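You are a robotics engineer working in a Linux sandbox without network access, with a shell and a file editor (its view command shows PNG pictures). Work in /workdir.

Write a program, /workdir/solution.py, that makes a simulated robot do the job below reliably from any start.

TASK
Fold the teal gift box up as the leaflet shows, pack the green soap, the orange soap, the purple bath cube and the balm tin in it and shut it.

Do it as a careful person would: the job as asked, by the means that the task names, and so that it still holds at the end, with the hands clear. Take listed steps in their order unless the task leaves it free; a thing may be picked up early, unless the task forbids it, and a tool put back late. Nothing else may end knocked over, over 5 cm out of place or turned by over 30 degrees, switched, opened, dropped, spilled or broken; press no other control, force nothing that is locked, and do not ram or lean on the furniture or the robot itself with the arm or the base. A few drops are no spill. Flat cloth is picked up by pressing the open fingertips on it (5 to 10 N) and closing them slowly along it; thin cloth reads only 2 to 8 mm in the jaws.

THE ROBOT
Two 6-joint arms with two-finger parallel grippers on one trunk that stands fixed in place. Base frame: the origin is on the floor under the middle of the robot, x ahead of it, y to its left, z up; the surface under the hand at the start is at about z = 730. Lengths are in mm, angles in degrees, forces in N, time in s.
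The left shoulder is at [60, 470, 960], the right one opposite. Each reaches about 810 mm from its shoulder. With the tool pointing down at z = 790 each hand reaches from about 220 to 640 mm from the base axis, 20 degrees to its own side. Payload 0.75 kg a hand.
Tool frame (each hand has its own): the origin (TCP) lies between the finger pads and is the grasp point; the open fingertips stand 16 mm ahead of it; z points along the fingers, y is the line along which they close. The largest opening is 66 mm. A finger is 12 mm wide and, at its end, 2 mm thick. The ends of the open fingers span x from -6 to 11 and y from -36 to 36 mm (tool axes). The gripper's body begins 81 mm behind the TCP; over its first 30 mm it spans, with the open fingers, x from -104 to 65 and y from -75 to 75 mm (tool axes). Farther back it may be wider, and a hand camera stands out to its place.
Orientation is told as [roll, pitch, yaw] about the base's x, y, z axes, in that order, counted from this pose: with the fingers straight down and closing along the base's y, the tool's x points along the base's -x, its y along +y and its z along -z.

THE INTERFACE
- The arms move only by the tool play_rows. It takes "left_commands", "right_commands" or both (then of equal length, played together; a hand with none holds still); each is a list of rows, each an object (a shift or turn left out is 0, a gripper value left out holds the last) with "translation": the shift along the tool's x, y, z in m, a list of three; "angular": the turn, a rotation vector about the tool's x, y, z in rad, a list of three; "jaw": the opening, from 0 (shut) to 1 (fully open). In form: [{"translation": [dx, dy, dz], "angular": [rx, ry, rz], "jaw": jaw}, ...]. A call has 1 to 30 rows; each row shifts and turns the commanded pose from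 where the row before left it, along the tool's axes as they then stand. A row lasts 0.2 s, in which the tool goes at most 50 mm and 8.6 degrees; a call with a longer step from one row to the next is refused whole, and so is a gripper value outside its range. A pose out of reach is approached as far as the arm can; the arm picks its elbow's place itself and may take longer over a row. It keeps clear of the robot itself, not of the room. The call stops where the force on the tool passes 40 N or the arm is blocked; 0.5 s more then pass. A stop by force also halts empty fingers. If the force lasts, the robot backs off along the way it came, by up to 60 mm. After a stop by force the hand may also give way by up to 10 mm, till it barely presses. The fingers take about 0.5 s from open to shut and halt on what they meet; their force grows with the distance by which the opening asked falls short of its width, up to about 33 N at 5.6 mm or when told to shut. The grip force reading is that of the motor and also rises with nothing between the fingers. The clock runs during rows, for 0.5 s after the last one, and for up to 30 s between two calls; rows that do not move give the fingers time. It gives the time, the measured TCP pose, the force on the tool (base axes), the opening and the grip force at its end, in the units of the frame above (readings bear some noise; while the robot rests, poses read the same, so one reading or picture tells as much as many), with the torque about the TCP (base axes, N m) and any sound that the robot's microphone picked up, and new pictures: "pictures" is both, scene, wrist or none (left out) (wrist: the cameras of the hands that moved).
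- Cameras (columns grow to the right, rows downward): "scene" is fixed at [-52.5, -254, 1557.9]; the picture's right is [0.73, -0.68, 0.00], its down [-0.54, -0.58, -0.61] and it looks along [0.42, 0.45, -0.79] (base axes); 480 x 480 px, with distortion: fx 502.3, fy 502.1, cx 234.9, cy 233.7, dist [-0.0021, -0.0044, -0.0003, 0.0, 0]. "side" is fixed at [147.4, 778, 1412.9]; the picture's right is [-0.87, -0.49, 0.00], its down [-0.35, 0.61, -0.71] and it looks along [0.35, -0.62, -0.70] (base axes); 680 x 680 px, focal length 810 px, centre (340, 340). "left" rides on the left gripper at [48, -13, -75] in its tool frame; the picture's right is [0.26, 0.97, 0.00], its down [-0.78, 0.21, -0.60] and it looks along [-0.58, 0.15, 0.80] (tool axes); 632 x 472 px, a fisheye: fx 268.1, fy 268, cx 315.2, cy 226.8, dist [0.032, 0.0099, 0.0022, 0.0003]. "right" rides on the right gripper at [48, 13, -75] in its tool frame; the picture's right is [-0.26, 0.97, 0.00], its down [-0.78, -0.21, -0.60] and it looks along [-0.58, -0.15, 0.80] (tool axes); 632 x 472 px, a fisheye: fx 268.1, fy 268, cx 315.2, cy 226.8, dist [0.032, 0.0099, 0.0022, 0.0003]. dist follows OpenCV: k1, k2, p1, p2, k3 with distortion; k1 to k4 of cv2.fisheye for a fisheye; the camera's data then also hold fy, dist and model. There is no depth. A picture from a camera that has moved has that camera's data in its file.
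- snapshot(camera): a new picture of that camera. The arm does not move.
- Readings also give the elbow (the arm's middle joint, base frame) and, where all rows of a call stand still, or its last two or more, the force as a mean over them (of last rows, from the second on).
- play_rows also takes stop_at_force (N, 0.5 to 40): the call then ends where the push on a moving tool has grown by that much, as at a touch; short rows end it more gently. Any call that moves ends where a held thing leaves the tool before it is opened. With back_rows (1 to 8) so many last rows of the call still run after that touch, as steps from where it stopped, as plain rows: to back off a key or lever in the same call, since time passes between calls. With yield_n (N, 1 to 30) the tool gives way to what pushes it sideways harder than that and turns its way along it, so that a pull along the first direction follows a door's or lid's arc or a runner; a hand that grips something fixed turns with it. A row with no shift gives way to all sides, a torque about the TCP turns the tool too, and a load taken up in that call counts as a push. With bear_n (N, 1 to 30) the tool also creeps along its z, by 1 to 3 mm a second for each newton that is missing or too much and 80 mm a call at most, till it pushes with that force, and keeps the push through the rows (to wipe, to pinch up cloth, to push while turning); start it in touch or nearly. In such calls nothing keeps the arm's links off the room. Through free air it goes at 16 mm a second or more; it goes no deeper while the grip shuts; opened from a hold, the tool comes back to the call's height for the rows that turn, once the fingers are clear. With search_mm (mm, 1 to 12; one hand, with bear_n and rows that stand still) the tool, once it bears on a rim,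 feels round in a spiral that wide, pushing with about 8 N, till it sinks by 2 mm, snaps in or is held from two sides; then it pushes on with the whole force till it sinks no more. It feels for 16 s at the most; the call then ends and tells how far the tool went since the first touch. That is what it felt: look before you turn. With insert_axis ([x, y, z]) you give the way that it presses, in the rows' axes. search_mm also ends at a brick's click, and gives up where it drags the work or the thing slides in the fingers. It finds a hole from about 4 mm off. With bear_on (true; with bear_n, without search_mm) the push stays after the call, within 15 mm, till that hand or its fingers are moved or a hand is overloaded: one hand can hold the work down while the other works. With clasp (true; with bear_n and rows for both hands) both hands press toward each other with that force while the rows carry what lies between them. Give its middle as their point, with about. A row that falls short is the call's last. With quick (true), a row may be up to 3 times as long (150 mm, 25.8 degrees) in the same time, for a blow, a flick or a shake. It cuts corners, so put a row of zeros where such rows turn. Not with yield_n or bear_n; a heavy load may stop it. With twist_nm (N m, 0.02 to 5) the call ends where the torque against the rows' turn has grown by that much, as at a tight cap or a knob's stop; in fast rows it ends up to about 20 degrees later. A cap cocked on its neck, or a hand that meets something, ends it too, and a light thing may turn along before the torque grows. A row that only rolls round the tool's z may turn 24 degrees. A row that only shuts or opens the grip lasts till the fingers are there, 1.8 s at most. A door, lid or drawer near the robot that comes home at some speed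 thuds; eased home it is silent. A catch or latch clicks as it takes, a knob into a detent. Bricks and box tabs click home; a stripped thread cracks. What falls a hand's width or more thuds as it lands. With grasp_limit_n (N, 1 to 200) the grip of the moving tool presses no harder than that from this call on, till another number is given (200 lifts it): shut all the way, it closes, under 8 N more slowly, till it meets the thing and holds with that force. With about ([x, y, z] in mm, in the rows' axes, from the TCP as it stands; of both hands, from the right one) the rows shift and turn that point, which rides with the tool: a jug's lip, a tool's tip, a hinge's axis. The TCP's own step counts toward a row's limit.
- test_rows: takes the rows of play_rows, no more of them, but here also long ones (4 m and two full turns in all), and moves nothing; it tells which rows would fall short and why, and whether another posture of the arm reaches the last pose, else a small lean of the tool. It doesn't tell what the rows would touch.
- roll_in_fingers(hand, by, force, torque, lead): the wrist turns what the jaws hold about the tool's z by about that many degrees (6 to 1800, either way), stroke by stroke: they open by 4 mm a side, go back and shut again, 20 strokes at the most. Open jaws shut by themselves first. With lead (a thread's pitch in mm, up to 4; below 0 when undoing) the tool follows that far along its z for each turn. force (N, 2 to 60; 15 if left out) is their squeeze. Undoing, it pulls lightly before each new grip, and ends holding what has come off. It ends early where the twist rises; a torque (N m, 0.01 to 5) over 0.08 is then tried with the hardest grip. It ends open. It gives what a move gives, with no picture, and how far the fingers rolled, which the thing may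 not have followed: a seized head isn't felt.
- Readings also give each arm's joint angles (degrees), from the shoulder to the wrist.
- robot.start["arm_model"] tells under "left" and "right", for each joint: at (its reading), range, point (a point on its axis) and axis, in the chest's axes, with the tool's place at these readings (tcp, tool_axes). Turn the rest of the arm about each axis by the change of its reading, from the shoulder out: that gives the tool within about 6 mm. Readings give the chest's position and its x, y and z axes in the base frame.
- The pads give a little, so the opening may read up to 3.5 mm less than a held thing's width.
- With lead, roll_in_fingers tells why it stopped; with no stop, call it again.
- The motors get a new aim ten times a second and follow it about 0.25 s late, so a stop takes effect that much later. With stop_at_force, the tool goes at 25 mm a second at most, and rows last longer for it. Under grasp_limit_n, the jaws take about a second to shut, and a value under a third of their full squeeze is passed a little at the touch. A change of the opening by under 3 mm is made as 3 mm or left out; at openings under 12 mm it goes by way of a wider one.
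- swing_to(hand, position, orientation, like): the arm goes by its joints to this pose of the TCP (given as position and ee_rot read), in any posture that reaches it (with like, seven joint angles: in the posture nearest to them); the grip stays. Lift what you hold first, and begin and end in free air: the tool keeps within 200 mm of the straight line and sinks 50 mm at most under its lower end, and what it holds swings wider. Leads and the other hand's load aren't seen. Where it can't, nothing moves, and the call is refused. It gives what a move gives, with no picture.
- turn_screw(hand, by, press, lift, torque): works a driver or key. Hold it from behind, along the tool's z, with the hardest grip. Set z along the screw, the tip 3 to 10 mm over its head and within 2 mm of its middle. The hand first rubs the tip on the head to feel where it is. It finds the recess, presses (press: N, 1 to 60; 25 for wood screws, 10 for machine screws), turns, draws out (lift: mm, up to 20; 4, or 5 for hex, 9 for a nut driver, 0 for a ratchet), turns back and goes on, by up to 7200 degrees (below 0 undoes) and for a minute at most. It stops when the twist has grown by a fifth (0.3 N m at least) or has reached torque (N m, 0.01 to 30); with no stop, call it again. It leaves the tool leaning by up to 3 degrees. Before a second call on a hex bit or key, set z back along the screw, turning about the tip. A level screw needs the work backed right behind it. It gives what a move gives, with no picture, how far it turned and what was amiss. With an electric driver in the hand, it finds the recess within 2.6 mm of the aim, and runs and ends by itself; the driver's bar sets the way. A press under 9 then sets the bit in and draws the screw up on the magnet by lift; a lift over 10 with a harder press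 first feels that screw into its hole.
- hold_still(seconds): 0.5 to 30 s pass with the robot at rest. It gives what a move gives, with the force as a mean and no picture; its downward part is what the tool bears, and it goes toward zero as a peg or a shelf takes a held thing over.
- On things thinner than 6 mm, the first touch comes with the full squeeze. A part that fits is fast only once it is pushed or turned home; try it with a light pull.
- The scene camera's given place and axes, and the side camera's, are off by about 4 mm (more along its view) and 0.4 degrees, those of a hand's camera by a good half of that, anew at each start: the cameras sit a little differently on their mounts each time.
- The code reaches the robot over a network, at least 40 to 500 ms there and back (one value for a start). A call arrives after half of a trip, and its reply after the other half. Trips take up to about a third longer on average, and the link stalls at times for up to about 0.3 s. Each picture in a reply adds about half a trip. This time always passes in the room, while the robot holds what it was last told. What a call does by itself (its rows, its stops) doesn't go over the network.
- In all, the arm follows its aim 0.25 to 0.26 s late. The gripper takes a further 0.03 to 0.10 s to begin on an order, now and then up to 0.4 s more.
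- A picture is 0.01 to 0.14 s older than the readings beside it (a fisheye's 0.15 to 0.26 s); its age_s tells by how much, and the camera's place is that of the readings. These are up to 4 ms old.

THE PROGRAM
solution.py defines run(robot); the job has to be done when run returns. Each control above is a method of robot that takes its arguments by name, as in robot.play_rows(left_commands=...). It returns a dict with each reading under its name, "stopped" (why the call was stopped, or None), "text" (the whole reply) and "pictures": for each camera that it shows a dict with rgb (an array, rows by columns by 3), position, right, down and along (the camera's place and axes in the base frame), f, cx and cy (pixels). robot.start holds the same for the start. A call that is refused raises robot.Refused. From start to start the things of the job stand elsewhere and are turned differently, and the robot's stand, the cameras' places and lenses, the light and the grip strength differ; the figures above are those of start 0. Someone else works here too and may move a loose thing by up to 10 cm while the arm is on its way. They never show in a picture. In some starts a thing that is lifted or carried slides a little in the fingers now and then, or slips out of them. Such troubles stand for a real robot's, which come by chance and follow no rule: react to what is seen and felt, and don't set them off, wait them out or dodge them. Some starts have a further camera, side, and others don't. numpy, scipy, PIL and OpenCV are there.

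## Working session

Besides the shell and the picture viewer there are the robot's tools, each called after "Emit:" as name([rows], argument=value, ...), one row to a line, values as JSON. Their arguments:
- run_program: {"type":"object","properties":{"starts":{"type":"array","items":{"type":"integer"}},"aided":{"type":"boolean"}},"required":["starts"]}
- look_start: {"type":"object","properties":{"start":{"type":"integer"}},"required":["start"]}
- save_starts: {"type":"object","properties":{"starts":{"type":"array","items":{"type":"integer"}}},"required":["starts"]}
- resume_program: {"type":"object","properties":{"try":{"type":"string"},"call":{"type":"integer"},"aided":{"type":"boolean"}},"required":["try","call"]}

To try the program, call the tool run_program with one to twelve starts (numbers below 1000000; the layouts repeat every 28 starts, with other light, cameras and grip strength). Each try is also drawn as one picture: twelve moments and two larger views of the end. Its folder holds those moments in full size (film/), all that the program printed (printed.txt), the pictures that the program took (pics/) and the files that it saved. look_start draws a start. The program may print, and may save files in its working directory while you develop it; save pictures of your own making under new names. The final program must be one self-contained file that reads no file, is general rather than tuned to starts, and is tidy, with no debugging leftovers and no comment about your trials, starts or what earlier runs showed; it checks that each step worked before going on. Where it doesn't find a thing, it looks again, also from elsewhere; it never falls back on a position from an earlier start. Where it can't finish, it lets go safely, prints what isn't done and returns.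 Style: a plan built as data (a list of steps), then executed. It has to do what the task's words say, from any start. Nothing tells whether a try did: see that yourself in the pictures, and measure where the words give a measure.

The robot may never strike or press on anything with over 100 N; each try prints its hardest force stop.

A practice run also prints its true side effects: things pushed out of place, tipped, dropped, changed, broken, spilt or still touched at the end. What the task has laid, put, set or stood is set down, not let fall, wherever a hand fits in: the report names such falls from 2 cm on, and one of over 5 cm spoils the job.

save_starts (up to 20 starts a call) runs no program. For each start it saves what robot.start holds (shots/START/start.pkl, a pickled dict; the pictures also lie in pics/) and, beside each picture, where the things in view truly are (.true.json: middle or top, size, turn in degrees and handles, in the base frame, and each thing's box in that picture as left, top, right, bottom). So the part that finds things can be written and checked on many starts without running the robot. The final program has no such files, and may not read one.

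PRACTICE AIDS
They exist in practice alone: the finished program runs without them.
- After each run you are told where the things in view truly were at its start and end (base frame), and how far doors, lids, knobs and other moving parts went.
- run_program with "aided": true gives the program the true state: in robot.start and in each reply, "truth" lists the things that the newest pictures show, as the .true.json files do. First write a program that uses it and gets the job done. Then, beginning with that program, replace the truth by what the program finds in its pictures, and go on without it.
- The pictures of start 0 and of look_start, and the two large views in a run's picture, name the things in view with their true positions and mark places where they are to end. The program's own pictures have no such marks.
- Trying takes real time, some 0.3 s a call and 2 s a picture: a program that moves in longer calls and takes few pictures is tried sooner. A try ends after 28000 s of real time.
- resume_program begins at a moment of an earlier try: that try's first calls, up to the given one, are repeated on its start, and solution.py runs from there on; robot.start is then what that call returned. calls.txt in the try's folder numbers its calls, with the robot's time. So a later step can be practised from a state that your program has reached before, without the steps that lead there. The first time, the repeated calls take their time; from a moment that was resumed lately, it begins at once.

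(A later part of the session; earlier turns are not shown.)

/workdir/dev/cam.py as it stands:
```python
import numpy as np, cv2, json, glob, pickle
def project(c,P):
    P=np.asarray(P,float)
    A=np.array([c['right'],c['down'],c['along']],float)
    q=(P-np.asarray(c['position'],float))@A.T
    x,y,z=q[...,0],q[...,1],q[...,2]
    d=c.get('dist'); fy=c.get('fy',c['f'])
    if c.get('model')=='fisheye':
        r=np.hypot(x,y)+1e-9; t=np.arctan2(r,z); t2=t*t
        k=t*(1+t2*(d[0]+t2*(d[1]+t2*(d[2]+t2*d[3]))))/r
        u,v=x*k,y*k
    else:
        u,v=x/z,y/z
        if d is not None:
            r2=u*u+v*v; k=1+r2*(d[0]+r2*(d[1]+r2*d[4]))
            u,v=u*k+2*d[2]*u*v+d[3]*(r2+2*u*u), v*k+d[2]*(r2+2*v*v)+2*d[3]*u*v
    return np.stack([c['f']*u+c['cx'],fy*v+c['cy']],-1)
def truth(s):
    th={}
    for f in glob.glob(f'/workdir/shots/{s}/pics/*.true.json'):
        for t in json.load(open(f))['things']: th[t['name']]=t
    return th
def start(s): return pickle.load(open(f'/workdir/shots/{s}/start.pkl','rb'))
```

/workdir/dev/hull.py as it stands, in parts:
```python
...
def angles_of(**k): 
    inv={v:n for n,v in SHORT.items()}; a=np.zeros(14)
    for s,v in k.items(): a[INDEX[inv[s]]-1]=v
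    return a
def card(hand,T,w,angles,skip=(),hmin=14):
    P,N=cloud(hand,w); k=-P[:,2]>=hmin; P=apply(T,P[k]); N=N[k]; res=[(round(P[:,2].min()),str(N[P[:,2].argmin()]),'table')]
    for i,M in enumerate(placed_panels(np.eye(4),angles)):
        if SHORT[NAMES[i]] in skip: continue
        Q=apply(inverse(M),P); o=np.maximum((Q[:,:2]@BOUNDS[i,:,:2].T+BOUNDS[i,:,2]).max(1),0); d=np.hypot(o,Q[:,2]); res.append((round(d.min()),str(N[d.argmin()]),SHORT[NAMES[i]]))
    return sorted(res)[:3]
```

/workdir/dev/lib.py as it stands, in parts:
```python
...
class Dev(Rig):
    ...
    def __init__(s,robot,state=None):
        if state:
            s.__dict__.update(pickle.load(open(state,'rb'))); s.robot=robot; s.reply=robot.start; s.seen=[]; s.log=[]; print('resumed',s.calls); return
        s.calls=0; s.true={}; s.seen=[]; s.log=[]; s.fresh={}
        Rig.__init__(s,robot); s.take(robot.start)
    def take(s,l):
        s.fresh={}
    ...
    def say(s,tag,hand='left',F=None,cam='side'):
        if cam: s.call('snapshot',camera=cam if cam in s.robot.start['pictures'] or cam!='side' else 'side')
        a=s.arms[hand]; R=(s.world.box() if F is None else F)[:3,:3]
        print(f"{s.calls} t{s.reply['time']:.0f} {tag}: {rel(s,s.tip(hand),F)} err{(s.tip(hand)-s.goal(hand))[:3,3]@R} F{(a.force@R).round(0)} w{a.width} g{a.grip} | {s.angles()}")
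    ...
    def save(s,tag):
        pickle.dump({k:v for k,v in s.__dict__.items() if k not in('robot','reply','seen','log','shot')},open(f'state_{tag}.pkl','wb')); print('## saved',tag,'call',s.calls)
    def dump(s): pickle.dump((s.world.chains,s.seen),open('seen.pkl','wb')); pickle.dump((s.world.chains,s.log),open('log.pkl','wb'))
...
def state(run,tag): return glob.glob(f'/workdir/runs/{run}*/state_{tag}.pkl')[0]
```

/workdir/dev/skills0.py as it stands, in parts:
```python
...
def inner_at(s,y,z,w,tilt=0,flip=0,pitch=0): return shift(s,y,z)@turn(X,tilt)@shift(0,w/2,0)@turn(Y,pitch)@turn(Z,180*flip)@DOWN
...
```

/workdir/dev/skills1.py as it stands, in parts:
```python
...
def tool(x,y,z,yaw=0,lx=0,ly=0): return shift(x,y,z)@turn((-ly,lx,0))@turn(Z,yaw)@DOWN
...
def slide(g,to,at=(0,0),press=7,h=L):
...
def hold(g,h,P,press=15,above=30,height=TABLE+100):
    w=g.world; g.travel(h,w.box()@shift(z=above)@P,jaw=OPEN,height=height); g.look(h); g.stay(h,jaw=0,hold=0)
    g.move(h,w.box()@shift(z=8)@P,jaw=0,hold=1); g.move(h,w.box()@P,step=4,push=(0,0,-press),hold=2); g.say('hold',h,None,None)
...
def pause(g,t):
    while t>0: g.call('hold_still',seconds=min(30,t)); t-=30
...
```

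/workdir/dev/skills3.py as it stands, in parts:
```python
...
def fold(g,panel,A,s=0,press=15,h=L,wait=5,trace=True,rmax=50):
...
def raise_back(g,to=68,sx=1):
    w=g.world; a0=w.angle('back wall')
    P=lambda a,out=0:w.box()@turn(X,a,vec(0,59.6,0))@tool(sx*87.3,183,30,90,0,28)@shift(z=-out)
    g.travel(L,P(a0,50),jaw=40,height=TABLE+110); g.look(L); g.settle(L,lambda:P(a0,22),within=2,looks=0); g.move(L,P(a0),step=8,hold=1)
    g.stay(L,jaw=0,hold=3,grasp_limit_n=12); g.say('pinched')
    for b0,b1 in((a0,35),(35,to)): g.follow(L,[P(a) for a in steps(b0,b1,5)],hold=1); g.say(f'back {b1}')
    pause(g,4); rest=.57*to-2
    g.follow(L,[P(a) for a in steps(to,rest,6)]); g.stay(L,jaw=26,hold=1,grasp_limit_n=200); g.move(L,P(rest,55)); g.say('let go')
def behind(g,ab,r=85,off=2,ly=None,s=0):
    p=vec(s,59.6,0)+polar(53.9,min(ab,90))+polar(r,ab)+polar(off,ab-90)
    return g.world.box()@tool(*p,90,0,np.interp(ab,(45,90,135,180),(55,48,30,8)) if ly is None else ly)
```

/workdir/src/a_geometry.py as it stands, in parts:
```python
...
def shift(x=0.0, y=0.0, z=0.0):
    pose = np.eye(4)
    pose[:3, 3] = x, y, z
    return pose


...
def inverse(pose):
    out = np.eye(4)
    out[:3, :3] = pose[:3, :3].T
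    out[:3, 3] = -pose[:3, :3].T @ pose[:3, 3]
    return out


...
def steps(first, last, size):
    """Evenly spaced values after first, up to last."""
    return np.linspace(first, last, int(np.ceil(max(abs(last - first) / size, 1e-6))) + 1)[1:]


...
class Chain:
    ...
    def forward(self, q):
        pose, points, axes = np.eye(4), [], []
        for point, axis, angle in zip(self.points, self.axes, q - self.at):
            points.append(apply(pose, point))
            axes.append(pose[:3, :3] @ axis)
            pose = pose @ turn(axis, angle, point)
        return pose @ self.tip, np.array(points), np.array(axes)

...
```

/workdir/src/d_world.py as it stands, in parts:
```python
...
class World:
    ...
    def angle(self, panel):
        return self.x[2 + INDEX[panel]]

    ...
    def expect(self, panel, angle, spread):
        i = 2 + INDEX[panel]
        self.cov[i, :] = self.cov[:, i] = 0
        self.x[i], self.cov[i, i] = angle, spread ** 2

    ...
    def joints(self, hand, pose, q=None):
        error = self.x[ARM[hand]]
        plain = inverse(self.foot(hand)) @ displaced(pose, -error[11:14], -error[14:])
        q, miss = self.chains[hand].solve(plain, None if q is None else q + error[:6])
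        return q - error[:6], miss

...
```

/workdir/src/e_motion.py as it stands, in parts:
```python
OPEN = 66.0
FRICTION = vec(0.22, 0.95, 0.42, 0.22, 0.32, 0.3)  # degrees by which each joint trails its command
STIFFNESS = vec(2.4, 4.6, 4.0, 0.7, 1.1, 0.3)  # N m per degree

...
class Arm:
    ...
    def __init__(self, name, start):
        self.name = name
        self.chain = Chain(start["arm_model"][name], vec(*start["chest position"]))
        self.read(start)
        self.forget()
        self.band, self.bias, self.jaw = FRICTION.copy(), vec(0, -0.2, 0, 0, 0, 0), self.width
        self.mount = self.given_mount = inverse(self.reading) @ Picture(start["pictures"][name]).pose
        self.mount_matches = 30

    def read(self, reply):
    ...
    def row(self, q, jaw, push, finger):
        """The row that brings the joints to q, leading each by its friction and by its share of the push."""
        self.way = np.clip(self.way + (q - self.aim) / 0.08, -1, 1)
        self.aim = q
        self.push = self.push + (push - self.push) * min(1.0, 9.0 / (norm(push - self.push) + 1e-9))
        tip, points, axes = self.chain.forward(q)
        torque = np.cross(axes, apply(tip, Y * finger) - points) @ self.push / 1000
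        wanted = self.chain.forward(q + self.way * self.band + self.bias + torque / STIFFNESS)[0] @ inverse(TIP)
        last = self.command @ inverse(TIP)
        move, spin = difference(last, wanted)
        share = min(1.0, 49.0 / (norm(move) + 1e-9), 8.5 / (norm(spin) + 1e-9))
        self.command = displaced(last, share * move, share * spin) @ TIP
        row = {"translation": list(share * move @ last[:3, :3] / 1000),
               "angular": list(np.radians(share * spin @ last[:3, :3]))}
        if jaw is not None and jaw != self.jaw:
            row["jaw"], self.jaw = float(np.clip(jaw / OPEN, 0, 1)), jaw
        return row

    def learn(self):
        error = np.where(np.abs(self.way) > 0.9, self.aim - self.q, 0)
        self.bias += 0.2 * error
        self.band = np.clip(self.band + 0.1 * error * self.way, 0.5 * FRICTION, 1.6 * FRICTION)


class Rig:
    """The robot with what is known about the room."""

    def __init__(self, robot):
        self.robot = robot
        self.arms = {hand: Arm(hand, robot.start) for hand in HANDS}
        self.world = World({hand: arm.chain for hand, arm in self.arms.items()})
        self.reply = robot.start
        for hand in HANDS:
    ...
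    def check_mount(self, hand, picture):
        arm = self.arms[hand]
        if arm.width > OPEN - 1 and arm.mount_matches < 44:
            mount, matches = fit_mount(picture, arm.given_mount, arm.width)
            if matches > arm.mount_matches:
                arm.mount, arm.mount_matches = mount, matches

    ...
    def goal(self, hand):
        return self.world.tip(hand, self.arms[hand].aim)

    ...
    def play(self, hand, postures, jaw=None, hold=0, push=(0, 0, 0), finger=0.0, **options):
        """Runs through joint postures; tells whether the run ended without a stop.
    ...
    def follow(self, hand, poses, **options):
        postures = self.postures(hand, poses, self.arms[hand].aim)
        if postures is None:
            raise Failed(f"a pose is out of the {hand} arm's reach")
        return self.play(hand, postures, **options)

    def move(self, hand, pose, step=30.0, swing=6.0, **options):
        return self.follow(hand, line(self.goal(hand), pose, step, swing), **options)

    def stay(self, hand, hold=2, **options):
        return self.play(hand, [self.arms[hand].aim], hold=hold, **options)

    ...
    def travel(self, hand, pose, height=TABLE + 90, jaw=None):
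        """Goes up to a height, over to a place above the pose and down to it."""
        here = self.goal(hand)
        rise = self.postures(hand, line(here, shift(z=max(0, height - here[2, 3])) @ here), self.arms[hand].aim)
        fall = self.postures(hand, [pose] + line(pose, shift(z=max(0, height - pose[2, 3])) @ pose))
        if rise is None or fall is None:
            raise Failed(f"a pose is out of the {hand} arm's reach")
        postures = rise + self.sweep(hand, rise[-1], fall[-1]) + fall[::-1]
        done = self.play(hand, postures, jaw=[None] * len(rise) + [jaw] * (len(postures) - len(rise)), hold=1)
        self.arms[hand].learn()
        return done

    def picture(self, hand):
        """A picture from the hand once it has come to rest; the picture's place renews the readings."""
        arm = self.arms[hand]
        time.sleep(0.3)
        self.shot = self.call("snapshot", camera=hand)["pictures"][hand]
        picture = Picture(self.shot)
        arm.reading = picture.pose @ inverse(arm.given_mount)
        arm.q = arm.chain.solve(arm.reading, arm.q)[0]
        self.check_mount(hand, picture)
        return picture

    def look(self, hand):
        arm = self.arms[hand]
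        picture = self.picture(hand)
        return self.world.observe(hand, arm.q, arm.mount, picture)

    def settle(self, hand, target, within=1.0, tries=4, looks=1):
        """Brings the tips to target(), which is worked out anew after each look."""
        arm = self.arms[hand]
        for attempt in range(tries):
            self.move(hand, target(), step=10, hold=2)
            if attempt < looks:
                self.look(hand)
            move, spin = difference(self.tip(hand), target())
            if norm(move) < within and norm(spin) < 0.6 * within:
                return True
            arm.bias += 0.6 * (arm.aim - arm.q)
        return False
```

```bash
cd /workdir; cat > /tmp/t.py <<'E'
import sys; sys.path.insert(0,'/workdir/dev')
from skills3 import *
np.set_printoptions(precision=2)
for run in('034','035'):
    ch,log=pickle.load(open(glob.glob(f'runs/{run}*/log.pkl')[0],'rb'))
    for l in log:
        if l['hand']=='left' and (run=='035' and l['call']<622):
            tip,pts,ax=ch['left'].forward(l['q']); J=np.vstack([np.cross(ax,tip[:3,3]-pts).T/1000,ax.T])
            d=l['cmd']-l['q']; 
            print(l['call'],tip[:3,3].round(0),'d',d,'way',l['way'].round(0).astype(int),'F',l['F'].round(0))
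for s in('028','i'),('034','k'),('035','l'),('035','n'):
    d=pickle.load(open(state(*s),'rb'))
    for h in HANDS: print(s,h,d['arms'][h].band,d['arms'][h].bias)
E
python3 /tmp/t.py | sed -E 's/  +/ /g'
```

```text
568 [508. 343. 806.] d [ 0.13 0.66 -0.82 -0.14 0.54 0.04] way [ 1 1 -1 1 1 -1] F [-9. 4. 1.]
570 [512. 345. 742.] d [-0.01 0.65 -0.66 -0.33 0.08 0.11] way [-1 1 -1 -1 -1 1] F [-10. 5. 4.]
572 [511. 343. 741.] d [ 0.04 -0.1 -0.69 -0.08 0.33 -0.35] way [-1 0 -1 1 -1 -1] F [-5. 3. 0.]
573 [512. 343. 742.] d [-0.05 -0.07 -0.72 -0.06 0.5 -0.34] way [-1 0 -1 1 -1 -1] F [-3. 1. 0.]
574 [513. 343. 743.] d [-0.03 -0.1 -0.29 -0.33 0.28 0.14] way [-1 0 -1 1 -1 -1] F [-8. 4. 2.]
575 [513. 343. 738.] d [ 0.05 2.22 0.32 0.4 -0.36 0.82] way [-1 1 -1 -1 -1 1] F [ 4. -4. 21.]
576 [505. 337. 746.] d [ 0.24 0.01 0.52 -0.02 -0.22 0.34] way [ 1 -1 1 -1 -1 1] F [ 6. -4. 5.]
578 [502. 335. 748.] d [ 0.43 0.92 0.38 1.51 0.23 -1. ] way [ 1 -1 1 -1 -1 1] F [ 7. -1. 7.]
580 [502. 335. 748.] d [ 0.38 0.93 0.45 1.2 0.09 -0.68] way [ 1 -1 1 -1 -1 1] F [4. 1. 7.]
581 [520. 340. 749.] d [-0.17 0.76 -0.86 0.46 0.57 -0.64] way [-1 1 -1 1 1 -1] F [-9. 6. 4.]
582 [517. 342. 812.] d [-0.01 -1.58 -0.64 0.05 0.69 -0.08] way [-1 -1 -1 1 1 -1] F [-2. 1. -6.]
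585 [423. 372. 809.] d [-0.07 -1.36 0.33 -0.13 -0.07 0.47] way [-1 -1 1 1 -1 1] F [10. -4. -4.]
587 [419. 370. 737.] d [ 0.29 0.58 0.16 -0.72 0.15 0.65] way [ 1 1 1 -1 -1 1] F [ 2. -1. 4.]
589 [417. 370. 733.] d [ 0.03 2.05 0.55 -0.69 -0.11 0.32] way [ 0 1 1 -1 -1 1] F [ 4. -1. 23.]
590 [423. 367. 749.] d [ 0.31 2.24 -0.41 -0.28 0.24 0.76] way [ 1 1 -1 -1 1 1] F [-9. 4. 21.]
592 [423. 354. 739.] d [ 0.78 2.06 -0.68 0.91 -0.58 0.4 ] way [ 1 1 -1 1 1 1] F [-12. 10. 24.]
594 [423. 354. 739.] d [ 0.76 1.94 -0.48 0.82 -0.83 0.44] way [ 1 1 -1 1 1 1] F [-11. 9. 24.]
595 [427. 376. 752.] d [-0.01 -1.36 0.2 0.2 0.2 -0.15] way [-1 -1 1 1 -1 -1] F [ 8. -6. -6.]
596 [424. 373. 811.] d [ 0.03 -1.38 -0.57 0.12 0.8 0.03] way [-1 -1 -1 1 1 -1] F [-1. 0. -6.]
599 [414. 156. 798.] d [ 0.21 0.61 -0.04 0.27 0.29 -0.02] way [ 1 1 1 1 -1 1] F [ 2. -2. 4.]
600 [414. 157. 737.] d [0.17 0.73 0.03 0.07 0.03 0.15] way [-1 1 1 0 -1 1] F [ 3. -3. 2.]
601 [412. 159. 730.] d [ 0.17 1.69 -0.05 0.17 -0.36 0.08] way [-1 1 1 0 -1 1] F [-4. 4. 17.]
602 [340. 215. 730.] d [ 0.38 -1.08 0.41 0.69 0.06 -0.43] way [ 1 -1 1 -1 -1 1] F [ 8. -6. -3.]
603 [340. 214. 743.] d [ 0.36 -1.44 -0.06 0.16 0.64 0.03] way [ 1 -1 1 -1 1 1] F [ 3. -2. -6.]
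604 [341. 214. 874.] d [ 0.32 -1.14 -0.74 0.03 0.69 0.3 ] way [ 1 -1 -1 1 1 -1] F [ 1. -1. -6.]
606 [379. 186. 799.] d [ 0.19 0.83 -0.2 0.1 0.4 0.12] way [-1 1 1 -1 -1 -1] F [ 2. -2. 4.]
607 [378. 186. 737.] d [ 0.21 0.77 -0.13 0.39 0.28 -0.29] way [-1 1 1 -1 -1 0] F [ 2. -1. 2.]
608 [376. 187. 730.] d [ 0.23 1.7 -0.16 0.23 -0.01 -0.1 ] way [-1 1 1 -1 -1 0] F [-1. 0. 20.]
609 [339. 213. 730.] d [ 0.29 -0.99 0.25 0.27 0.17 -0.25] way [ 1 -1 1 -1 -1 1] F [ 8. -6. -3.]
610 [340. 212. 744.] d [ 0.26 -1.11 -0.37 0.4 1.2 -0.05] way [ 1 -1 1 -1 1 1] F [ 6. -5. -7.]
611 [339. 215. 874.] d [ 0.22 -0.97 -1.14 0.1 0.86 0.07] way [ 1 -1 -1 1 1 -1] F [-1. 2. -7.]
613 [360. 197. 799.] d [-0.07 0.87 -0.22 0.5 0.26 -0.3 ] way [-1 1 1 -1 -1 0] F [ 3. -2. 5.]
614 [360. 196. 737.] d [ 0.04 0.73 0.03 0.42 0.1 -0.19] way [-1 1 1 -1 -1 0] F [ 1. -2. 3.]
615 [358. 199. 730.] d [ 0.2 1.64 -0.08 0.23 -0.21 0.13] way [-1 1 1 -1 -1 0] F [-3. 0. 23.]
616 [340. 213. 730.] d [ 0.27 -0.9 0.03 0.58 0.63 -0.35] way [ 1 -1 1 -1 -1 1] F [ 7. -7. -3.]
617 [339. 214. 744.] d [ 0.23 -1.29 -0.2 0.6 0.45 -0.27] way [ 1 -1 1 0 1 1] F [ 5. -3. -6.]
618 [338. 214. 873.] d [ 0.2 -0.81 -1.38 0.04 1.14 0.17] way [ 1 -1 -1 1 1 -1] F [-1. 1. -6.]
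620 [340. 332. 878.] d [-0.15 -0.59 -0.26 0. 0.59 -0.22] way [-1 -1 1 1 -1 -1] F [ 7. -4. -1.]
('028', 'i') left [0.14 1.04 0.39 0.11 0.17 0.15] [ 0.16 -1.08 -0.23 0.06 -0.01 -0.05]
('028', 'i') right [0.14 0.79 0.27 0.22 0.31 0.15] [ 0.04 -0.87 0.22 0.45 0.08 -0.66]
('034', 'k') left [0.13 1.26 0.23 0.11 0.19 0.15] [ 0.35 -0.65 -0.16 -0.89 0.37 0.9 ]
('034', 'k') right [0.13 0.68 0.21 0.12 0.28 0.15] [ 0.06 -0.64 0.07 0.26 0.14 -0.49]
('035', 'l') left [0.12 1.24 0.22 0.11 0.21 0.19] [ 0.11 -0.48 -0.28 -0.08 0.48 0.09]
('035', 'l') right [0.13 0.68 0.21 0.12 0.28 0.15] [ 0.06 -0.64 0.07 0.26 0.14 -0.49]
('035', 'n') left [0.11 1.19 0.26 0.11 0.27 0.15] [ 0.13 -0.58 -0.2 -0.19 0.35 0.24]
('035', 'n') right [0.13 0.71 0.21 0.16 0.3 0.15] [ 0.05 -0.57 0.07 0.33 0.09 -0.45]
```

```bash
cd /workdir; cat > solution.py <<'E'
import sys; sys.path.insert(0,'/workdir/dev')
from skills3 import *
def run(robot):
    g=Dev(robot,state('035','m')); w=g.world
    try:
        w.expect('back wall',36,5); w.expect('lid',1,1); g.move(L,shift(-60,0,30)@g.goal(L),jaw=OPEN); g.look(L); a=w.angle('back wall'); print('bw',a)
        g.travel(L,behind(g,a,112,25),jaw=0,height=TABLE+200); g.say('behind')
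        g.follow(L,[behind(g,x,np.interp(x,(50,80),(105,85)),np.interp(x,(40,90),(14,3))) for x in [a]+list(steps(a,90,5))],hold=1); g.say('90')
        for a0,a1 in((90,120),(120,145)):
            g.follow(L,[behind(g,x,85,3) for x in steps(a0,a1,5)],hold=1); g.say(f'{a1}')
        g.save('n')
        g.follow(L,[behind(g,x,85,2) for x in steps(145,162,4)],hold=1); g.say('162')
        g.move(R,shift(0,-40,40)@g.goal(R)); g.say('holder gone')
        g.follow(L,[behind(g,x,85,2) for x in steps(162,180,4)],hold=1); g.say('180')
        g.stay(L,push=-8*Z,hold=4); g.say('pressed')
        g.move(L,shift(z=5)@g.goal(L),step=2); g.move(L,shift(0,60,90)@g.goal(L)); g.say('away'); pause(g,10); g.say('later')
    finally: g.dump()
E
python3 dev/mock.py 19 runs/035_start19/state_m.pkl 2>&1 | head -4 | cut -c1-130
```

```text
resumed 642
bw 36.0
646 t6 behind: [  1.  208.9  74.8] [ 0.3 55.1 90.2] err[ 0.9  0.4 -2.3] F[0. 0. 0.] w0.0 g0.0 | (rs=89) (ls=89) (rfe=90) (lfe=90) 
648 t9 90: [  2.7  61.3 150. ] [-2.5 48.  88.1] err[ 2.7 -1.3 11.1] F[0. 0. 0.] w0.0 g0.0 | (rs=89) (ls=89) (rfe=90) (lfe=90) (rbe
```

Emit:
resume_program(try="035_start19", call=642, aided=true)

```text
start 19: the program ran to its end; ended at 1030 s after 23 calls; force stops 0; side effects: none; picture: runs/036_start19/film.png
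truly, at the start (base frame, mm): teal gift box middle [380.0, 225.0, 731.0], turned -8.0 degrees; green soap middle [463.0, -88.0, 747.0], turned -146.0 degrees; teal gift box inside top [380.0, 226.0, 732.0], turned -8.0 degrees; orange soap middle [346.0, -58.0, 747.0], turned -153.0 degrees; purple bath cube middle [388.0, -131.0, 747.0], turned -144.0 degrees; balm tin middle [421.0, -15.0, 747.0], turned -150.0 degrees; teal gift box front wall middle [368.0, 139.0, 731.0], turned to -0.0 degrees (shut 90.0, open 0.0); teal gift box wall top middle [364.0, 110.0, 731.0], turned to -0.0 degrees (shut 90.0, open 0.0); teal gift box inner wall middle [360.0, 81.0, 731.0], turned to 0.0 degrees (shut 90.0, open 0.0); teal gift box right front ear middle [485.0, 123.0, 731.0], turned to -0.0 degrees (shut 90.0, open 0.0); teal gift box right side middle [497.0, 209.0, 731.0], turned to -0.0 degrees (shut 90.0, open 0.0); teal gift box left front ear middle [251.0, 155.0, 731.0], turned to -0.0 degrees (shut 90.0, open 0.0); teal gift box left side middle [263.0, 241.0, 731.0], turned to -0.0 degrees (shut 90.0, open 0.0); teal gift box back wall middle [392.0, 311.0, 731.0], turned to -0.0 degrees (shut 90.0, open 0.0); bamboo soap board middle [404.0, -73.0, 734.0], turned -150.0 degrees; teal gift box right back ear middle [508.0, 294.0, 731.0], turned to 0.0 degrees (shut 90.0, open 0.0)
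truly, at the end (base frame, mm): teal gift box middle [325.0, 95.0, 731.0], turned -3.0 degrees; green soap middle [463.0, -89.0, 747.0], turned -146.0 degrees; teal gift box inside top [325.0, 96.0, 732.0], turned -3.0 degrees; orange soap middle [346.0, -58.0, 747.0], turned -153.0 degrees; purple bath cube middle [388.0, -131.0, 747.0], turned -144.0 degrees; balm tin middle [421.0, -16.0, 747.0], turned -150.0 degrees; teal gift box lid flap middle [333.0, 237.0, 868.0], turned to 101.4 degrees (shut 90.0, open 0.0); teal gift box wall top middle [322.0, 37.0, 785.0], turned to 90.0 degrees (shut 90.0, open 0.0); teal gift box lid middle [332.0, 227.0, 813.0], turned to 14.0 degrees (shut 90.0, open 0.0); teal gift box inner wall middle [322.0, 40.0, 758.0], turned to 89.3 degrees (shut 90.0, open 0.0); teal gift box front wall middle [322.0, 35.0, 758.0], turned to 89.5 degrees (shut 90.0, open 0.0); teal gift box left back ear middle [266.0, 156.0, 758.0], turned to 87.4 degrees (shut 90.0, open 0.0); teal gift box left front ear middle [260.0, 41.0, 758.0], turned to 89.6 degrees (shut 90.0, open 0.0); teal gift box back wall middle [329.0, 174.0, 749.0], turned to 41.2 degrees (shut 90.0, open 0.0); teal gift box right lid wing middle [422.0, 208.0, 827.0], turned to 81.2 degrees (shut 90.0, open 0.0); teal gift box right back ear middle [390.0, 150.0, 758.0], turned to 87.1 degrees (shut 90.0, open 0.0)
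truly, parts that move: teal gift box front wall turns from 90 (shut) to 0 (open) degrees: -0 at the start, -0 to 90.5 on the way, 89.5 at the end; teal gift box wall top turns from 90 (shut) to 0 (open) degrees: -0 at the start, -0 to 90.1 on the way, 90 at the end; teal gift box inner wall turns from 90 (shut) to 0 (open) degrees: 0 at the start, 0 to 89.4 on the way, 89.3 at the end; teal gift box right front ear turns from 90 (shut) to 0 (open) degrees: -0 at the start, -0 to -0 on the way, -0 at the end; teal gift box right side turns from 90 (shut) to 0 (open) degrees: -0 at the start, -0 to 89.3 on the way, 89.3 at the end; teal gift box left front ear turns from 90 (shut) to 0 (open) degrees: -0 at the start, -0 to 89.6 on the way, 89.6 at the end; teal gift box left side turns from 90 (shut) to 0 (open) degrees: -0 at the start, -0 to 89.4 on the way, 89.4 at the end; teal gift box back wall turns from 90 (shut) to 0 (open) degrees: -0 at the start, -0.3 to 90.5 on the way, 41.2 at the end
resumed 642
bw 26.63832897405945
646 t1000 behind: [ -0.  217.9  49.3] [-0.7 55.9 89.1] err[-0.2 -1.  -1.6] F[-6. -3.  5.] w0.0 g20.3 | rs=89 ls=89 (rfe=90) (lfe=90) (rbe=87) lbe=87 fw=90 wt=90 iw=89 flap=100 rlw=82 llw=92 box 346 204 731 y-9 t0
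648 t1004 90: [  0.8  64.6 143. ] [-1.7 48.4 88.3] err[0.8 2.  4.2] F[ 6.  1. -6.] w0.0 g20.1 | rs=89 ls=89 (rfe=90) (lfe=90) (rbe=87) (lbe=87) fw=90 wt=90 iw=89 bw=87 lid=7 flap=100 rlw=82 llw=92 box 346 204 731 y-9 t0
650 t1007 120: [ -0.5  22.3 129.5] [-0.3 36.  89.7] err[-0.5  2.6  0.5] F[-7.  4.  2.] w0.0 g20.2 | (rs=89) ls=89 (rfe=90) (lfe=90) rbe=90 (lbe=87) fw=90 wt=90 iw=89 bw=90 lid=30 flap=100 rlw=82 llw=92 box 346 204 731 y-9 t0
652 t1009 145: [ -0.7  -5.6 105.5] [-0.6 25.  89.6] err[-0.7  2.7  0.4] F[-7.  4.  3.] w0.0 g20.2 | (rs=89) ls=89 (rfe=90) (lfe=90) rbe=88 lbe=88 fw=90 wt=90 iw=89 bw=64 lid=18 flap=101 rlw=81 (llw=92) box 327 98 731 y-5 t0
## saved n call 652
654 t1011 162: [ -0.6 -17.7  81.5] [-0.4 16.9 89.9] err[-0.6  2.9 -0.5] F[-7.  6.  2.] w0.0 g20.2 | (rs=89) ls=89 (rfe=90) (lfe=90) rbe=88 lbe=88 fw=90 wt=90 iw=89 bw=70 lid=20 flap=96 rlw=81 (llw=92) box 327 98 731 y-5 t0
656 t1012 holder gone: [ -0.5 -18.   81.5] [-0.5 16.9 89.9] err[-0.5  2.6 -0.5] F[-6.  6.  3.] w0.0 g20.2 | (rs=89) (ls=89) (rfe=90) (lfe=90) rbe=88 lbe=89 fw=90 wt=90 iw=89 bw=70 lid=20 flap=96 rlw=81 llw=92 box 327 98 731 y-5 t0
658 t1014 180: [  1.8 -23.1  61.2] [-0.9  8.3 89.5] err[1.8 2.3 5.3] F[-9.  8.  9.] w0.0 g20.6 | (rs=89) (ls=89) (rfe=90) (lfe=90) rbe=89 lbe=89 fw=90 wt=90 iw=89 bw=73 lid=26 flap=116 rlw=81 llw=92 box 327 97 731 y-4 t0
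660 t1016 pressed: [  1.9 -21.6  60. ] [-0.9  7.8 89.5] err[1.9 3.8 4.1] F[-5.  7. 16.] w0.0 g20.3 | (rs=89) (ls=89) (rfe=90) (lfe=90) rbe=89 lbe=89 fw=90 wt=90 iw=89 bw=71 lid=28 flap=117 rlw=81 llw=92 box 327 97 731 y-4 t0
663 t1019 away: [ -7.4  35.  155.3] [-1.1  8.4 89.7] err[1.3 1.  4.4] F[ 8. -5. -2.] w0.0 g21.0 | (rs=89) ls=89 (rfe=90) (lfe=90) rbe=87 lbe=87 fw=90 wt=90 iw=89 bw=41 lid=14 flap=101 rlw=81 (llw=92) box 325 95 731 y-3 t0
665 t1030 later: [ -9.2  36.8 155.8] [-0.9  8.2 89.8] err[-0.6  2.8  4.9] F[ 5. -3. -2.] w0.0 g20.3 | (rs=89) ls=89 (rfe=90) (lfe=90) rbe=87 lbe=87 fw=90 wt=90 iw=89 bw=41 lid=14 flap=101 rlw=81 (llw=92) box 325 95 731 y-3 t0
```

```bash
cd /workdir; python3 - <<'E'
s=open('src/e_motion.py').read()
s=s.replace("""        self.band, self.bias, self.jaw = FRICTION.copy(), vec(0, -0.2, 0, 0, 0, 0), self.width
""","""        self.leads, self.trim, self.jaw = LEADS.copy(), np.zeros(6), self.width
""")
s=s.replace("""FRICTION = vec(0.22, 0.95, 0.42, 0.22, 0.32, 0.3)  # degrees by which each joint trails its command
""","""# Degrees by which each joint trails its command, turning backward and forward.
LEADS = np.array([[-0.1, -1.25, -0.55, -0.2, -0.15, -0.25], [0.25, 0.7, 0.2, 0.25, 0.45, 0.25]])
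""")
s=s.replace("""        wanted = self.chain.forward(q + self.way * self.band + self.bias + torque / STIFFNESS)[0] @ inverse(TIP)
""","""        way = self.way.copy()
        way[1] = max(way[1], min(0.0, -1 - self.push[2] / 5))
        lead = self.leads.mean(0) + way * (self.leads[1] - self.leads[0]) / 2
        wanted = self.chain.forward(q + lead + self.trim + torque / STIFFNESS)[0] @ inverse(TIP)
""")
a=s.index("    def learn(self):"); b=s.index("class Rig")
s=s[:a]+'''    def learn(self):
        """Refines the leads from where the arm has come to rest in free air."""
        error = np.clip(self.aim - self.q + self.trim, -0.6, 0.6)
        self.leads += 0.3 * error * [self.way < -0.9, self.way > 0.9]
        self.leads = np.clip(self.leads, LEADS - 0.7, LEADS + 0.7)


'''+s[b:]
s=s.replace("""        done = self.play(hand, postures, jaw=[None] * len(rise) + [jaw] * (len(postures) - len(rise)), hold=1)
        self.arms[hand].learn()
        return done
""","""        self.arms[hand].trim = np.zeros(6)
        return self.play(hand, postures, jaw=[None] * len(rise) + [jaw] * (len(postures) - len(rise)), hold=1)
""")
s=s.replace("""        self.check_mount(hand, picture)
        return picture
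""","""        if not arm.push.any() and arm.grip < 2:
            arm.learn()
        self.check_mount(hand, picture)
        return picture
""")
s=s.replace("arm.bias += 0.6 * (arm.aim - arm.q)","arm.trim = np.clip(arm.trim + 0.6 * (arm.aim - arm.q), -0.6, 0.6)")
open('src/e_motion.py','w').write(s)
s=open('dev/lib.py').read()
s=s.replace("print('resumed',s.calls); return","print('resumed',s.calls)\n            for a in s.arms.values():\n                if not hasattr(a,'leads'): a.leads,a.trim=LEADS.copy(),np.zeros(6)\n            return")
open('dev/lib.py','w').write(s)
E
cat > solution.py <<'E'
import sys; sys.path.insert(0,'/workdir/dev')
from skills3 import *
def run(robot):
    g=Dev(robot,state('035','l')); w=g.world
    try:
        for k in range(2):
            fold(g,'right lid wing',156,rmax=45)
            if w.angle('right lid wing')>87: break
        slide(g,(340,205)); g.save('l')
        g.move(L,shift(0,120,0)@g.goal(L))
        hold(g,R,tool(-20,-56,54.5,0,10,-45),press=10)
        raise_back(g); w.expect('back wall',33,5); w.expect('lid',1,1); g.move(L,shift(-60,0,30)@g.goal(L),jaw=OPEN); g.look(L); a=w.angle('back wall'); print('bw',a); g.save('m')
        g.travel(L,behind(g,a,112,25),jaw=0,height=TABLE+200); g.say('behind')
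        g.follow(L,[behind(g,x,np.interp(x,(50,80),(105,85)),np.interp(x,(40,90),(14,3))) for x in [a]+list(steps(a,90,5))],hold=1); g.say('90')
        for a0,a1 in((90,120),(120,132),(132,145)):
            g.follow(L,[behind(g,x,85,3) for x in steps(a0,a1,4)],hold=1); g.say(f'{a1}')
        g.save('n')
        g.follow(L,[behind(g,x,85,2) for x in steps(145,162,4)],hold=1); g.say('162')
        g.move(R,shift(0,-40,40)@g.goal(R)); g.say('holder gone')
        g.follow(L,[behind(g,x,85,2) for x in steps(162,180,4)],hold=1); g.say('180')
        g.stay(L,push=-8*Z,hold=4); g.say('pressed')
        g.move(L,shift(z=5)@g.goal(L),step=2); g.move(L,shift(0,60,90)@g.goal(L)); g.say('away'); pause(g,10); g.say('later'); print(g.arms[L].leads.round(2).tolist())
    finally: g.dump()
E
python3 dev/mock.py 19 runs/035_start19/state_l.pkl 2>&1 | tail -4 | cut -c1-130
```

```text
698 t91 pressed: [ -5.2 -22.5  48.8] [ 1.1  7.1 89.9] err[-5.2  2.9 -7.1] F[0. 0. 0.] w0.0 g0.0 | (rs=89) (ls=89) (rfe=90) (lfe=90
701 t94 away: [ -8.7  34.3 153.8] [-0.4  8.1 89.9] err[-0.1  0.3  2.9] F[0. 0. 0.] w0.0 g0.0 | (rs=89) (ls=89) (rfe=90) (lfe=90) (
703 t94 later: [ -8.7  34.3 153.8] [-0.4  8.1 89.9] err[-0.1  0.3  2.9] F[0. 0. 0.] w0.0 g0.0 | (rs=89) (ls=89) (rfe=90) (lfe=90) 
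[[-0.01, -0.55, -0.09, -0.07, -0.04, -0.03], [0.12, 0.13, 0.1, 0.03, 0.08, 0.09]]
```

```bash
cd /workdir; cat > /tmp/t.py <<'E'
import sys; sys.path.insert(0,'/workdir/dev')
from skills3 import *
d=pickle.load(open(state('035','l'),'rb')); w=d['world']
A=angles_of(rs=90,ls=90,rfe=90,lfe=90,rbe=85,lbe=85,fw=90,wt=90,iw=90,flap=101,rlw=140,llw=92)
C=CREASE[INDEX['right lid wing']]
for roll,D in((28,30),(45,22)):
  for pitch in(20,0,-20):
    for flip in(0,1):
        T=C@inner_at(0,-D,.75,10,roll,flip,pitch); q,m=w.joints(L,w.box()@T)
        print(roll,pitch,flip,q.round(0),card(L,T,10,A,skip=('rlw','lid')))
E
python3 /tmp/t.py
```

```text
28 20 0 [ 32.  30. 128. -87.  30.  14.] [(4, 'f-1_14', 'table'), (22, 'block', 'rbe'), (29, 'stalk', 'flap')]
28 20 1 [  31.   30.  129.  -88.   30. -166.] [(5, 'f1_14', 'table'), (23, 'f1_50', 'flap'), (32, 'rail', 'llw')]
28 0 0 [  19.   26.  134.   33.   -9. -119.] [(3, 'rail', 'flap'), (8, 'f-1_14', 'table'), (32, 'rail', 'llw')]
28 0 1 [ 17.  25. 134.  28.  -8.  64.] [(2, 'f1_66', 'flap'), (8, 'f1_14', 'table'), (32, 'rail', 'llw')]
28 -20 0 [  4.  28. 133. 103.  23. 156.] [(0, 'f-1_50', 'flap'), (5, 'f-1_14', 'table'), (32, 'rail', 'llw')]
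28 -20 1 [  3.  28. 133. 102.  23. -24.] [(0, 'f-1_36', 'flap'), (4, 'f1_14', 'table'), (32, 'rail', 'llw')]
45 20 0 [  35.   35.  134. -121.   43.   56.] [(0, 'f-1_14', 'table'), (7, 'stalk', 'flap'), (8, 'rail', 'bw')]
45 20 1 [  34.   35.  135. -123.   43. -123.] [(1, 'f1_14', 'table'), (6, 'rail', 'llw'), (15, 'rail', 'bw')]
45 0 0 [ 20.  31. 141.  10. -38. -95.] [(0, 'stalk', 'flap'), (3, 'f-1_14', 'table'), (10, 'rail', 'llw')]
45 0 1 [ 18.  31. 142.   8. -38.  86.] [(0, 'rail', 'flap'), (3, 'f1_14', 'table'), (10, 'rail', 'llw')]
45 -20 0 [  3.  33. 140. 140.  42. 112.] [(0, 'f-1_66', 'flap'), (1, 'f-1_14', 'table'), (6, 'rail', 'llw')]
45 -20 1 [  1.  34. 139. 138.  43. -67.] [(0, 'f1_14', 'table'), (0, 'f1_36', 'flap'), (8, 'rail', 'llw')]
```

```bash
cd /workdir; sed -i 's/156,rmax=45/156,rmax=36/' solution.py; python3 dev/mock.py 19 runs/035_start19/state_l.pkl 2>&1 | head -4 | cut -c1-130
```

```text
resumed 619
627 t14 rolled 34.0 D30 want w41: [ -0.3 -27.   -1.6] [33.1 16.5 11.2] err[ -0.3 -14.1 -13.9] F[0. 0. 0.] w38.186538455117166 g0.0
629 t16 closed want a156 w16: [ -0.4 -35.3  -5.7] [33.5 16.7 11.1] err[ -0.4 -11.9 -10.9] F[0. 0. 0.] w0.0 g0.0 | (rs=89) (ls=89) 
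634 t19 released: [ 0.7  0.1 88.6] [19.3 18.6  6.7] err[ 0.7  3.5 11.8] F[0. 0. 0.] w66.0 g0.0 | (rs=89) (ls=89) (rfe=90) (lfe=90)
```

Emit:
resume_program(try="035_start19", call=619, aided=true)

```text
start 19: the program ran to its end; ended at 1073 s after 70 calls; force stops 0; side effects: gift box lid is still touched; picture: runs/037_start19/film.png
truly, at the start (base frame, mm): teal gift box middle [380.0, 225.0, 731.0], turned -8.0 degrees; green soap middle [463.0, -88.0, 747.0], turned -146.0 degrees; teal gift box inside top [380.0, 226.0, 732.0], turned -8.0 degrees; orange soap middle [346.0, -58.0, 747.0], turned -153.0 degrees; purple bath cube middle [388.0, -131.0, 747.0], turned -144.0 degrees; balm tin middle [421.0, -15.0, 747.0], turned -150.0 degrees; teal gift box front wall middle [368.0, 139.0, 731.0], turned to -0.0 degrees (shut 90.0, open 0.0); teal gift box wall top middle [364.0, 110.0, 731.0], turned to -0.0 degrees (shut 90.0, open 0.0); teal gift box inner wall middle [360.0, 81.0, 731.0], turned to 0.0 degrees (shut 90.0, open 0.0); teal gift box right front ear middle [485.0, 123.0, 731.0], turned to -0.0 degrees (shut 90.0, open 0.0); teal gift box right side middle [497.0, 209.0, 731.0], turned to -0.0 degrees (shut 90.0, open 0.0); teal gift box left front ear middle [251.0, 155.0, 731.0], turned to -0.0 degrees (shut 90.0, open 0.0); teal gift box left side middle [263.0, 241.0, 731.0], turned to -0.0 degrees (shut 90.0, open 0.0); teal gift box back wall middle [392.0, 311.0, 731.0], turned to -0.0 degrees (shut 90.0, open 0.0); bamboo soap board middle [404.0, -73.0, 734.0], turned -150.0 degrees; teal gift box right back ear middle [508.0, 294.0, 731.0], turned to 0.0 degrees (shut 90.0, open 0.0)
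truly, at the end (base frame, mm): teal gift box middle [331.0, 180.0, 731.0], turned -8.0 degrees; green soap middle [463.0, -88.0, 747.0], turned -146.0 degrees; teal gift box inside top [331.0, 181.0, 732.0], turned -8.0 degrees; orange soap middle [346.0, -58.0, 747.0], turned -153.0 degrees; purple bath cube middle [388.0, -131.0, 747.0], turned -144.0 degrees; balm tin middle [421.0, -15.0, 747.0], turned -150.0 degrees; teal gift box lid flap middle [336.0, 217.0, 873.0], turned to 100.1 degrees (shut 90.0, open 0.0); teal gift box wall top middle [323.0, 123.0, 785.0], turned to 89.7 degrees (shut 90.0, open 0.0); teal gift box lid middle [341.0, 253.0, 830.0], turned to 50.5 degrees (shut 90.0, open 0.0); teal gift box front wall middle [323.0, 120.0, 758.0], turned to 89.5 degrees (shut 90.0, open 0.0); teal gift box inner wall middle [324.0, 125.0, 758.0], turned to 89.5 degrees (shut 90.0, open 0.0); teal gift box left front ear middle [262.0, 131.0, 758.0], turned to 89.6 degrees (shut 90.0, open 0.0); teal gift box left lid wing middle [252.0, 245.0, 827.0], turned to 91.9 degrees (shut 90.0, open 0.0); teal gift box right lid wing middle [425.0, 221.0, 827.0], turned to 88.5 degrees (shut 90.0, open 0.0); teal gift box left side middle [241.0, 192.0, 758.0], turned to 89.5 degrees (shut 90.0, open 0.0); teal gift box right side middle [421.0, 167.0, 758.0], turned to 89.5 degrees (shut 90.0, open 0.0)
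truly, parts that move: teal gift box front wall turns from 90 (shut) to 0 (open) degrees: -0 at the start, -0 to 90.5 on the way, 89.5 at the end; teal gift box wall top turns from 90 (shut) to 0 (open) degrees: -0 at the start, -0 to 90.4 on the way, 89.7 at the end; teal gift box inner wall turns from 90 (shut) to 0 (open) degrees: 0 at the start, 0 to 89.5 on the way, 89.5 at the end; teal gift box right front ear turns from 90 (shut) to 0 (open) degrees: -0 at the start, -0 to 90.1 on the way, 89.6 at the end; teal gift box right side turns from 90 (shut) to 0 (open) degrees: -0 at the start, -0 to 89.5 on the way, 89.5 at the end; teal gift box left front ear turns from 90 (shut) to 0 (open) degrees: -0 at the start, -0 to 90.1 on the way, 89.6 at the end; teal gift box left side turns from 90 (shut) to 0 (open) degrees: -0 at the start, -0 to 89.5 on the way, 89.5 at the end; teal gift box back wall turns from 90 (shut) to 0 (open) degrees: -0 at the start, -0.3 to 90.5 on the way, 89.6 at the end
 1.7 -2.9  0. ] F[-6. -3.  5.] w0.0 g20.0 | rs=89 ls=89 (rfe=90) lfe=90 (rbe=87) (lbe=87) fw=90 wt=90 iw=89 flap=100 rlw=88 llw=92 box 340 211 731 y-9 t0
670 t1046 90: [ -0.6  63.2 139.6] [-0.3 48.6 89.6] err[-0.6  0.6  0.7] F[ 8.  1. -4.] w0.0 g20.4 | (rs=89) ls=89 (rfe=90) lfe=90 (rbe=87) (lbe=87) fw=90 wt=90 iw=89 bw=87 lid=7 flap=100 rlw=88 llw=92 box 340 211 731 y-9 t0
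672 t1049 120: [  0.6  20.7 129.9] [-0.5 36.  89.7] err[0.6 1.  0.9] F[-9.  4.  1.] w0.0 g20.5 | (rs=89) ls=89 (rfe=90) lfe=90 (rbe=87) (lbe=87) fw=90 wt=90 iw=89 bw=90 lid=30 flap=100 rlw=88 llw=92 box 340 211 731 y-9 t0
674 t1050 132: [  0.2   6.5 120.2] [-0.6 31.4 90. ] err[0.2 1.5 1.2] F[-7.  4.  2.] w0.0 g19.8 | (rs=89) ls=89 (rfe=90) lfe=90 (rbe=87) (lbe=87) fw=90 wt=90 iw=89 bw=90 lid=41 flap=100 rlw=88 llw=92 box 340 211 731 y-9 t0
676 t1052 145: [  0.6  -7.3 105.7] [-0.1 25.3 89.8] err[0.6 1.  0.6] F[-6.  4.  3.] w0.0 g20.5 | (rs=89) ls=89 (rfe=90) lfe=90 (rbe=87) (lbe=87) fw=90 wt=90 iw=89 bw=90 lid=54 flap=100 rlw=88 llw=92 box 340 211 731 y-9 t0
## saved n call 676
678 t1054 162: [  2.2 -19.8  83.1] [-0.7 16.9 89.8] err[2.2 0.8 1. ] F[-8.  5.  2.] w0.0 g20.1 | (rs=89) ls=89 (rfe=90) lfe=90 (rbe=87) (lbe=87) fw=90 wt=90 iw=89 bw=90 lid=71 flap=102 rlw=88 llw=92 box 340 211 731 y-9 t0
680 t1056 holder gone: [  2.2 -20.4  83.2] [-0.8 16.9 89.7] err[2.2 0.2 1.1] F[-8.  4.  2.] w0.0 g20.5 | (rs=89) (ls=89) (rfe=90) lfe=90 rbe=90 (lbe=87) fw=90 wt=90 iw=90 bw=89 lid=69 flap=100 rlw=88 llw=92 box 336 191 731 y-8 t0
682 t1058 180: [  0.4 -24.2  56.7] [-0.2  7.9 90. ] err[0.4 1.2 0.8] F[-8.  6.  1.] w0.0 g20.2 | (rs=89) (ls=89) rfe=90 lfe=90 rbe=90 (lbe=87) fw=90 wt=90 iw=90 bw=89 lid=90 flap=100 rlw=88 (llw=92) box 335 192 731 y-8 t0
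684 t1059 pressed: [ -1.4 -22.8  52.5] [ 0.4  7.3 90.1] err[-1.4  2.6 -3.4] F[-2.  2.  4.] w0.0 g20.6 | rs=90 (ls=89) (rfe=90) lfe=90 rbe=90 (lbe=87) fw=90 wt=90 iw=90 bw=90 lid=94 flap=100 rlw=88 (llw=92) box 333 193 731 y-8 t0
687 t1062 away: [-10.4  34.1 150.5] [-0.2  7.9 89.8] err[-1.7  0.1 -0.4] F[ 7. -5. -2.] w0.0 g20.2 | rs=90 ls=90 (rfe=90) lfe=90 (rbe=90) (lbe=87) fw=90 wt=90 iw=90 (bw=90) lid=50 flap=100 rlw=88 llw=92 box 331 180 731 y-8 t0
689 t1073 later: [-11.8  36.3 151.5] [-0.1  7.8 89.8] err[-3.1  2.3  0.6] F[ 5. -2. -3.] w0.0 g20.5 | rs=90 ls=90 (rfe=90) lfe=90 (rbe=90) (lbe=87) fw=90 wt=90 iw=90 (bw=90) lid=50 flap=100 rlw=88 llw=92 box 331 180 731 y-8 t0
[[0.18, -1.23, -0.41, -0.21, -0.15, 0.16], [0.32, 0.42, 0.42, 0.07, 0.53, 0.48]]
```

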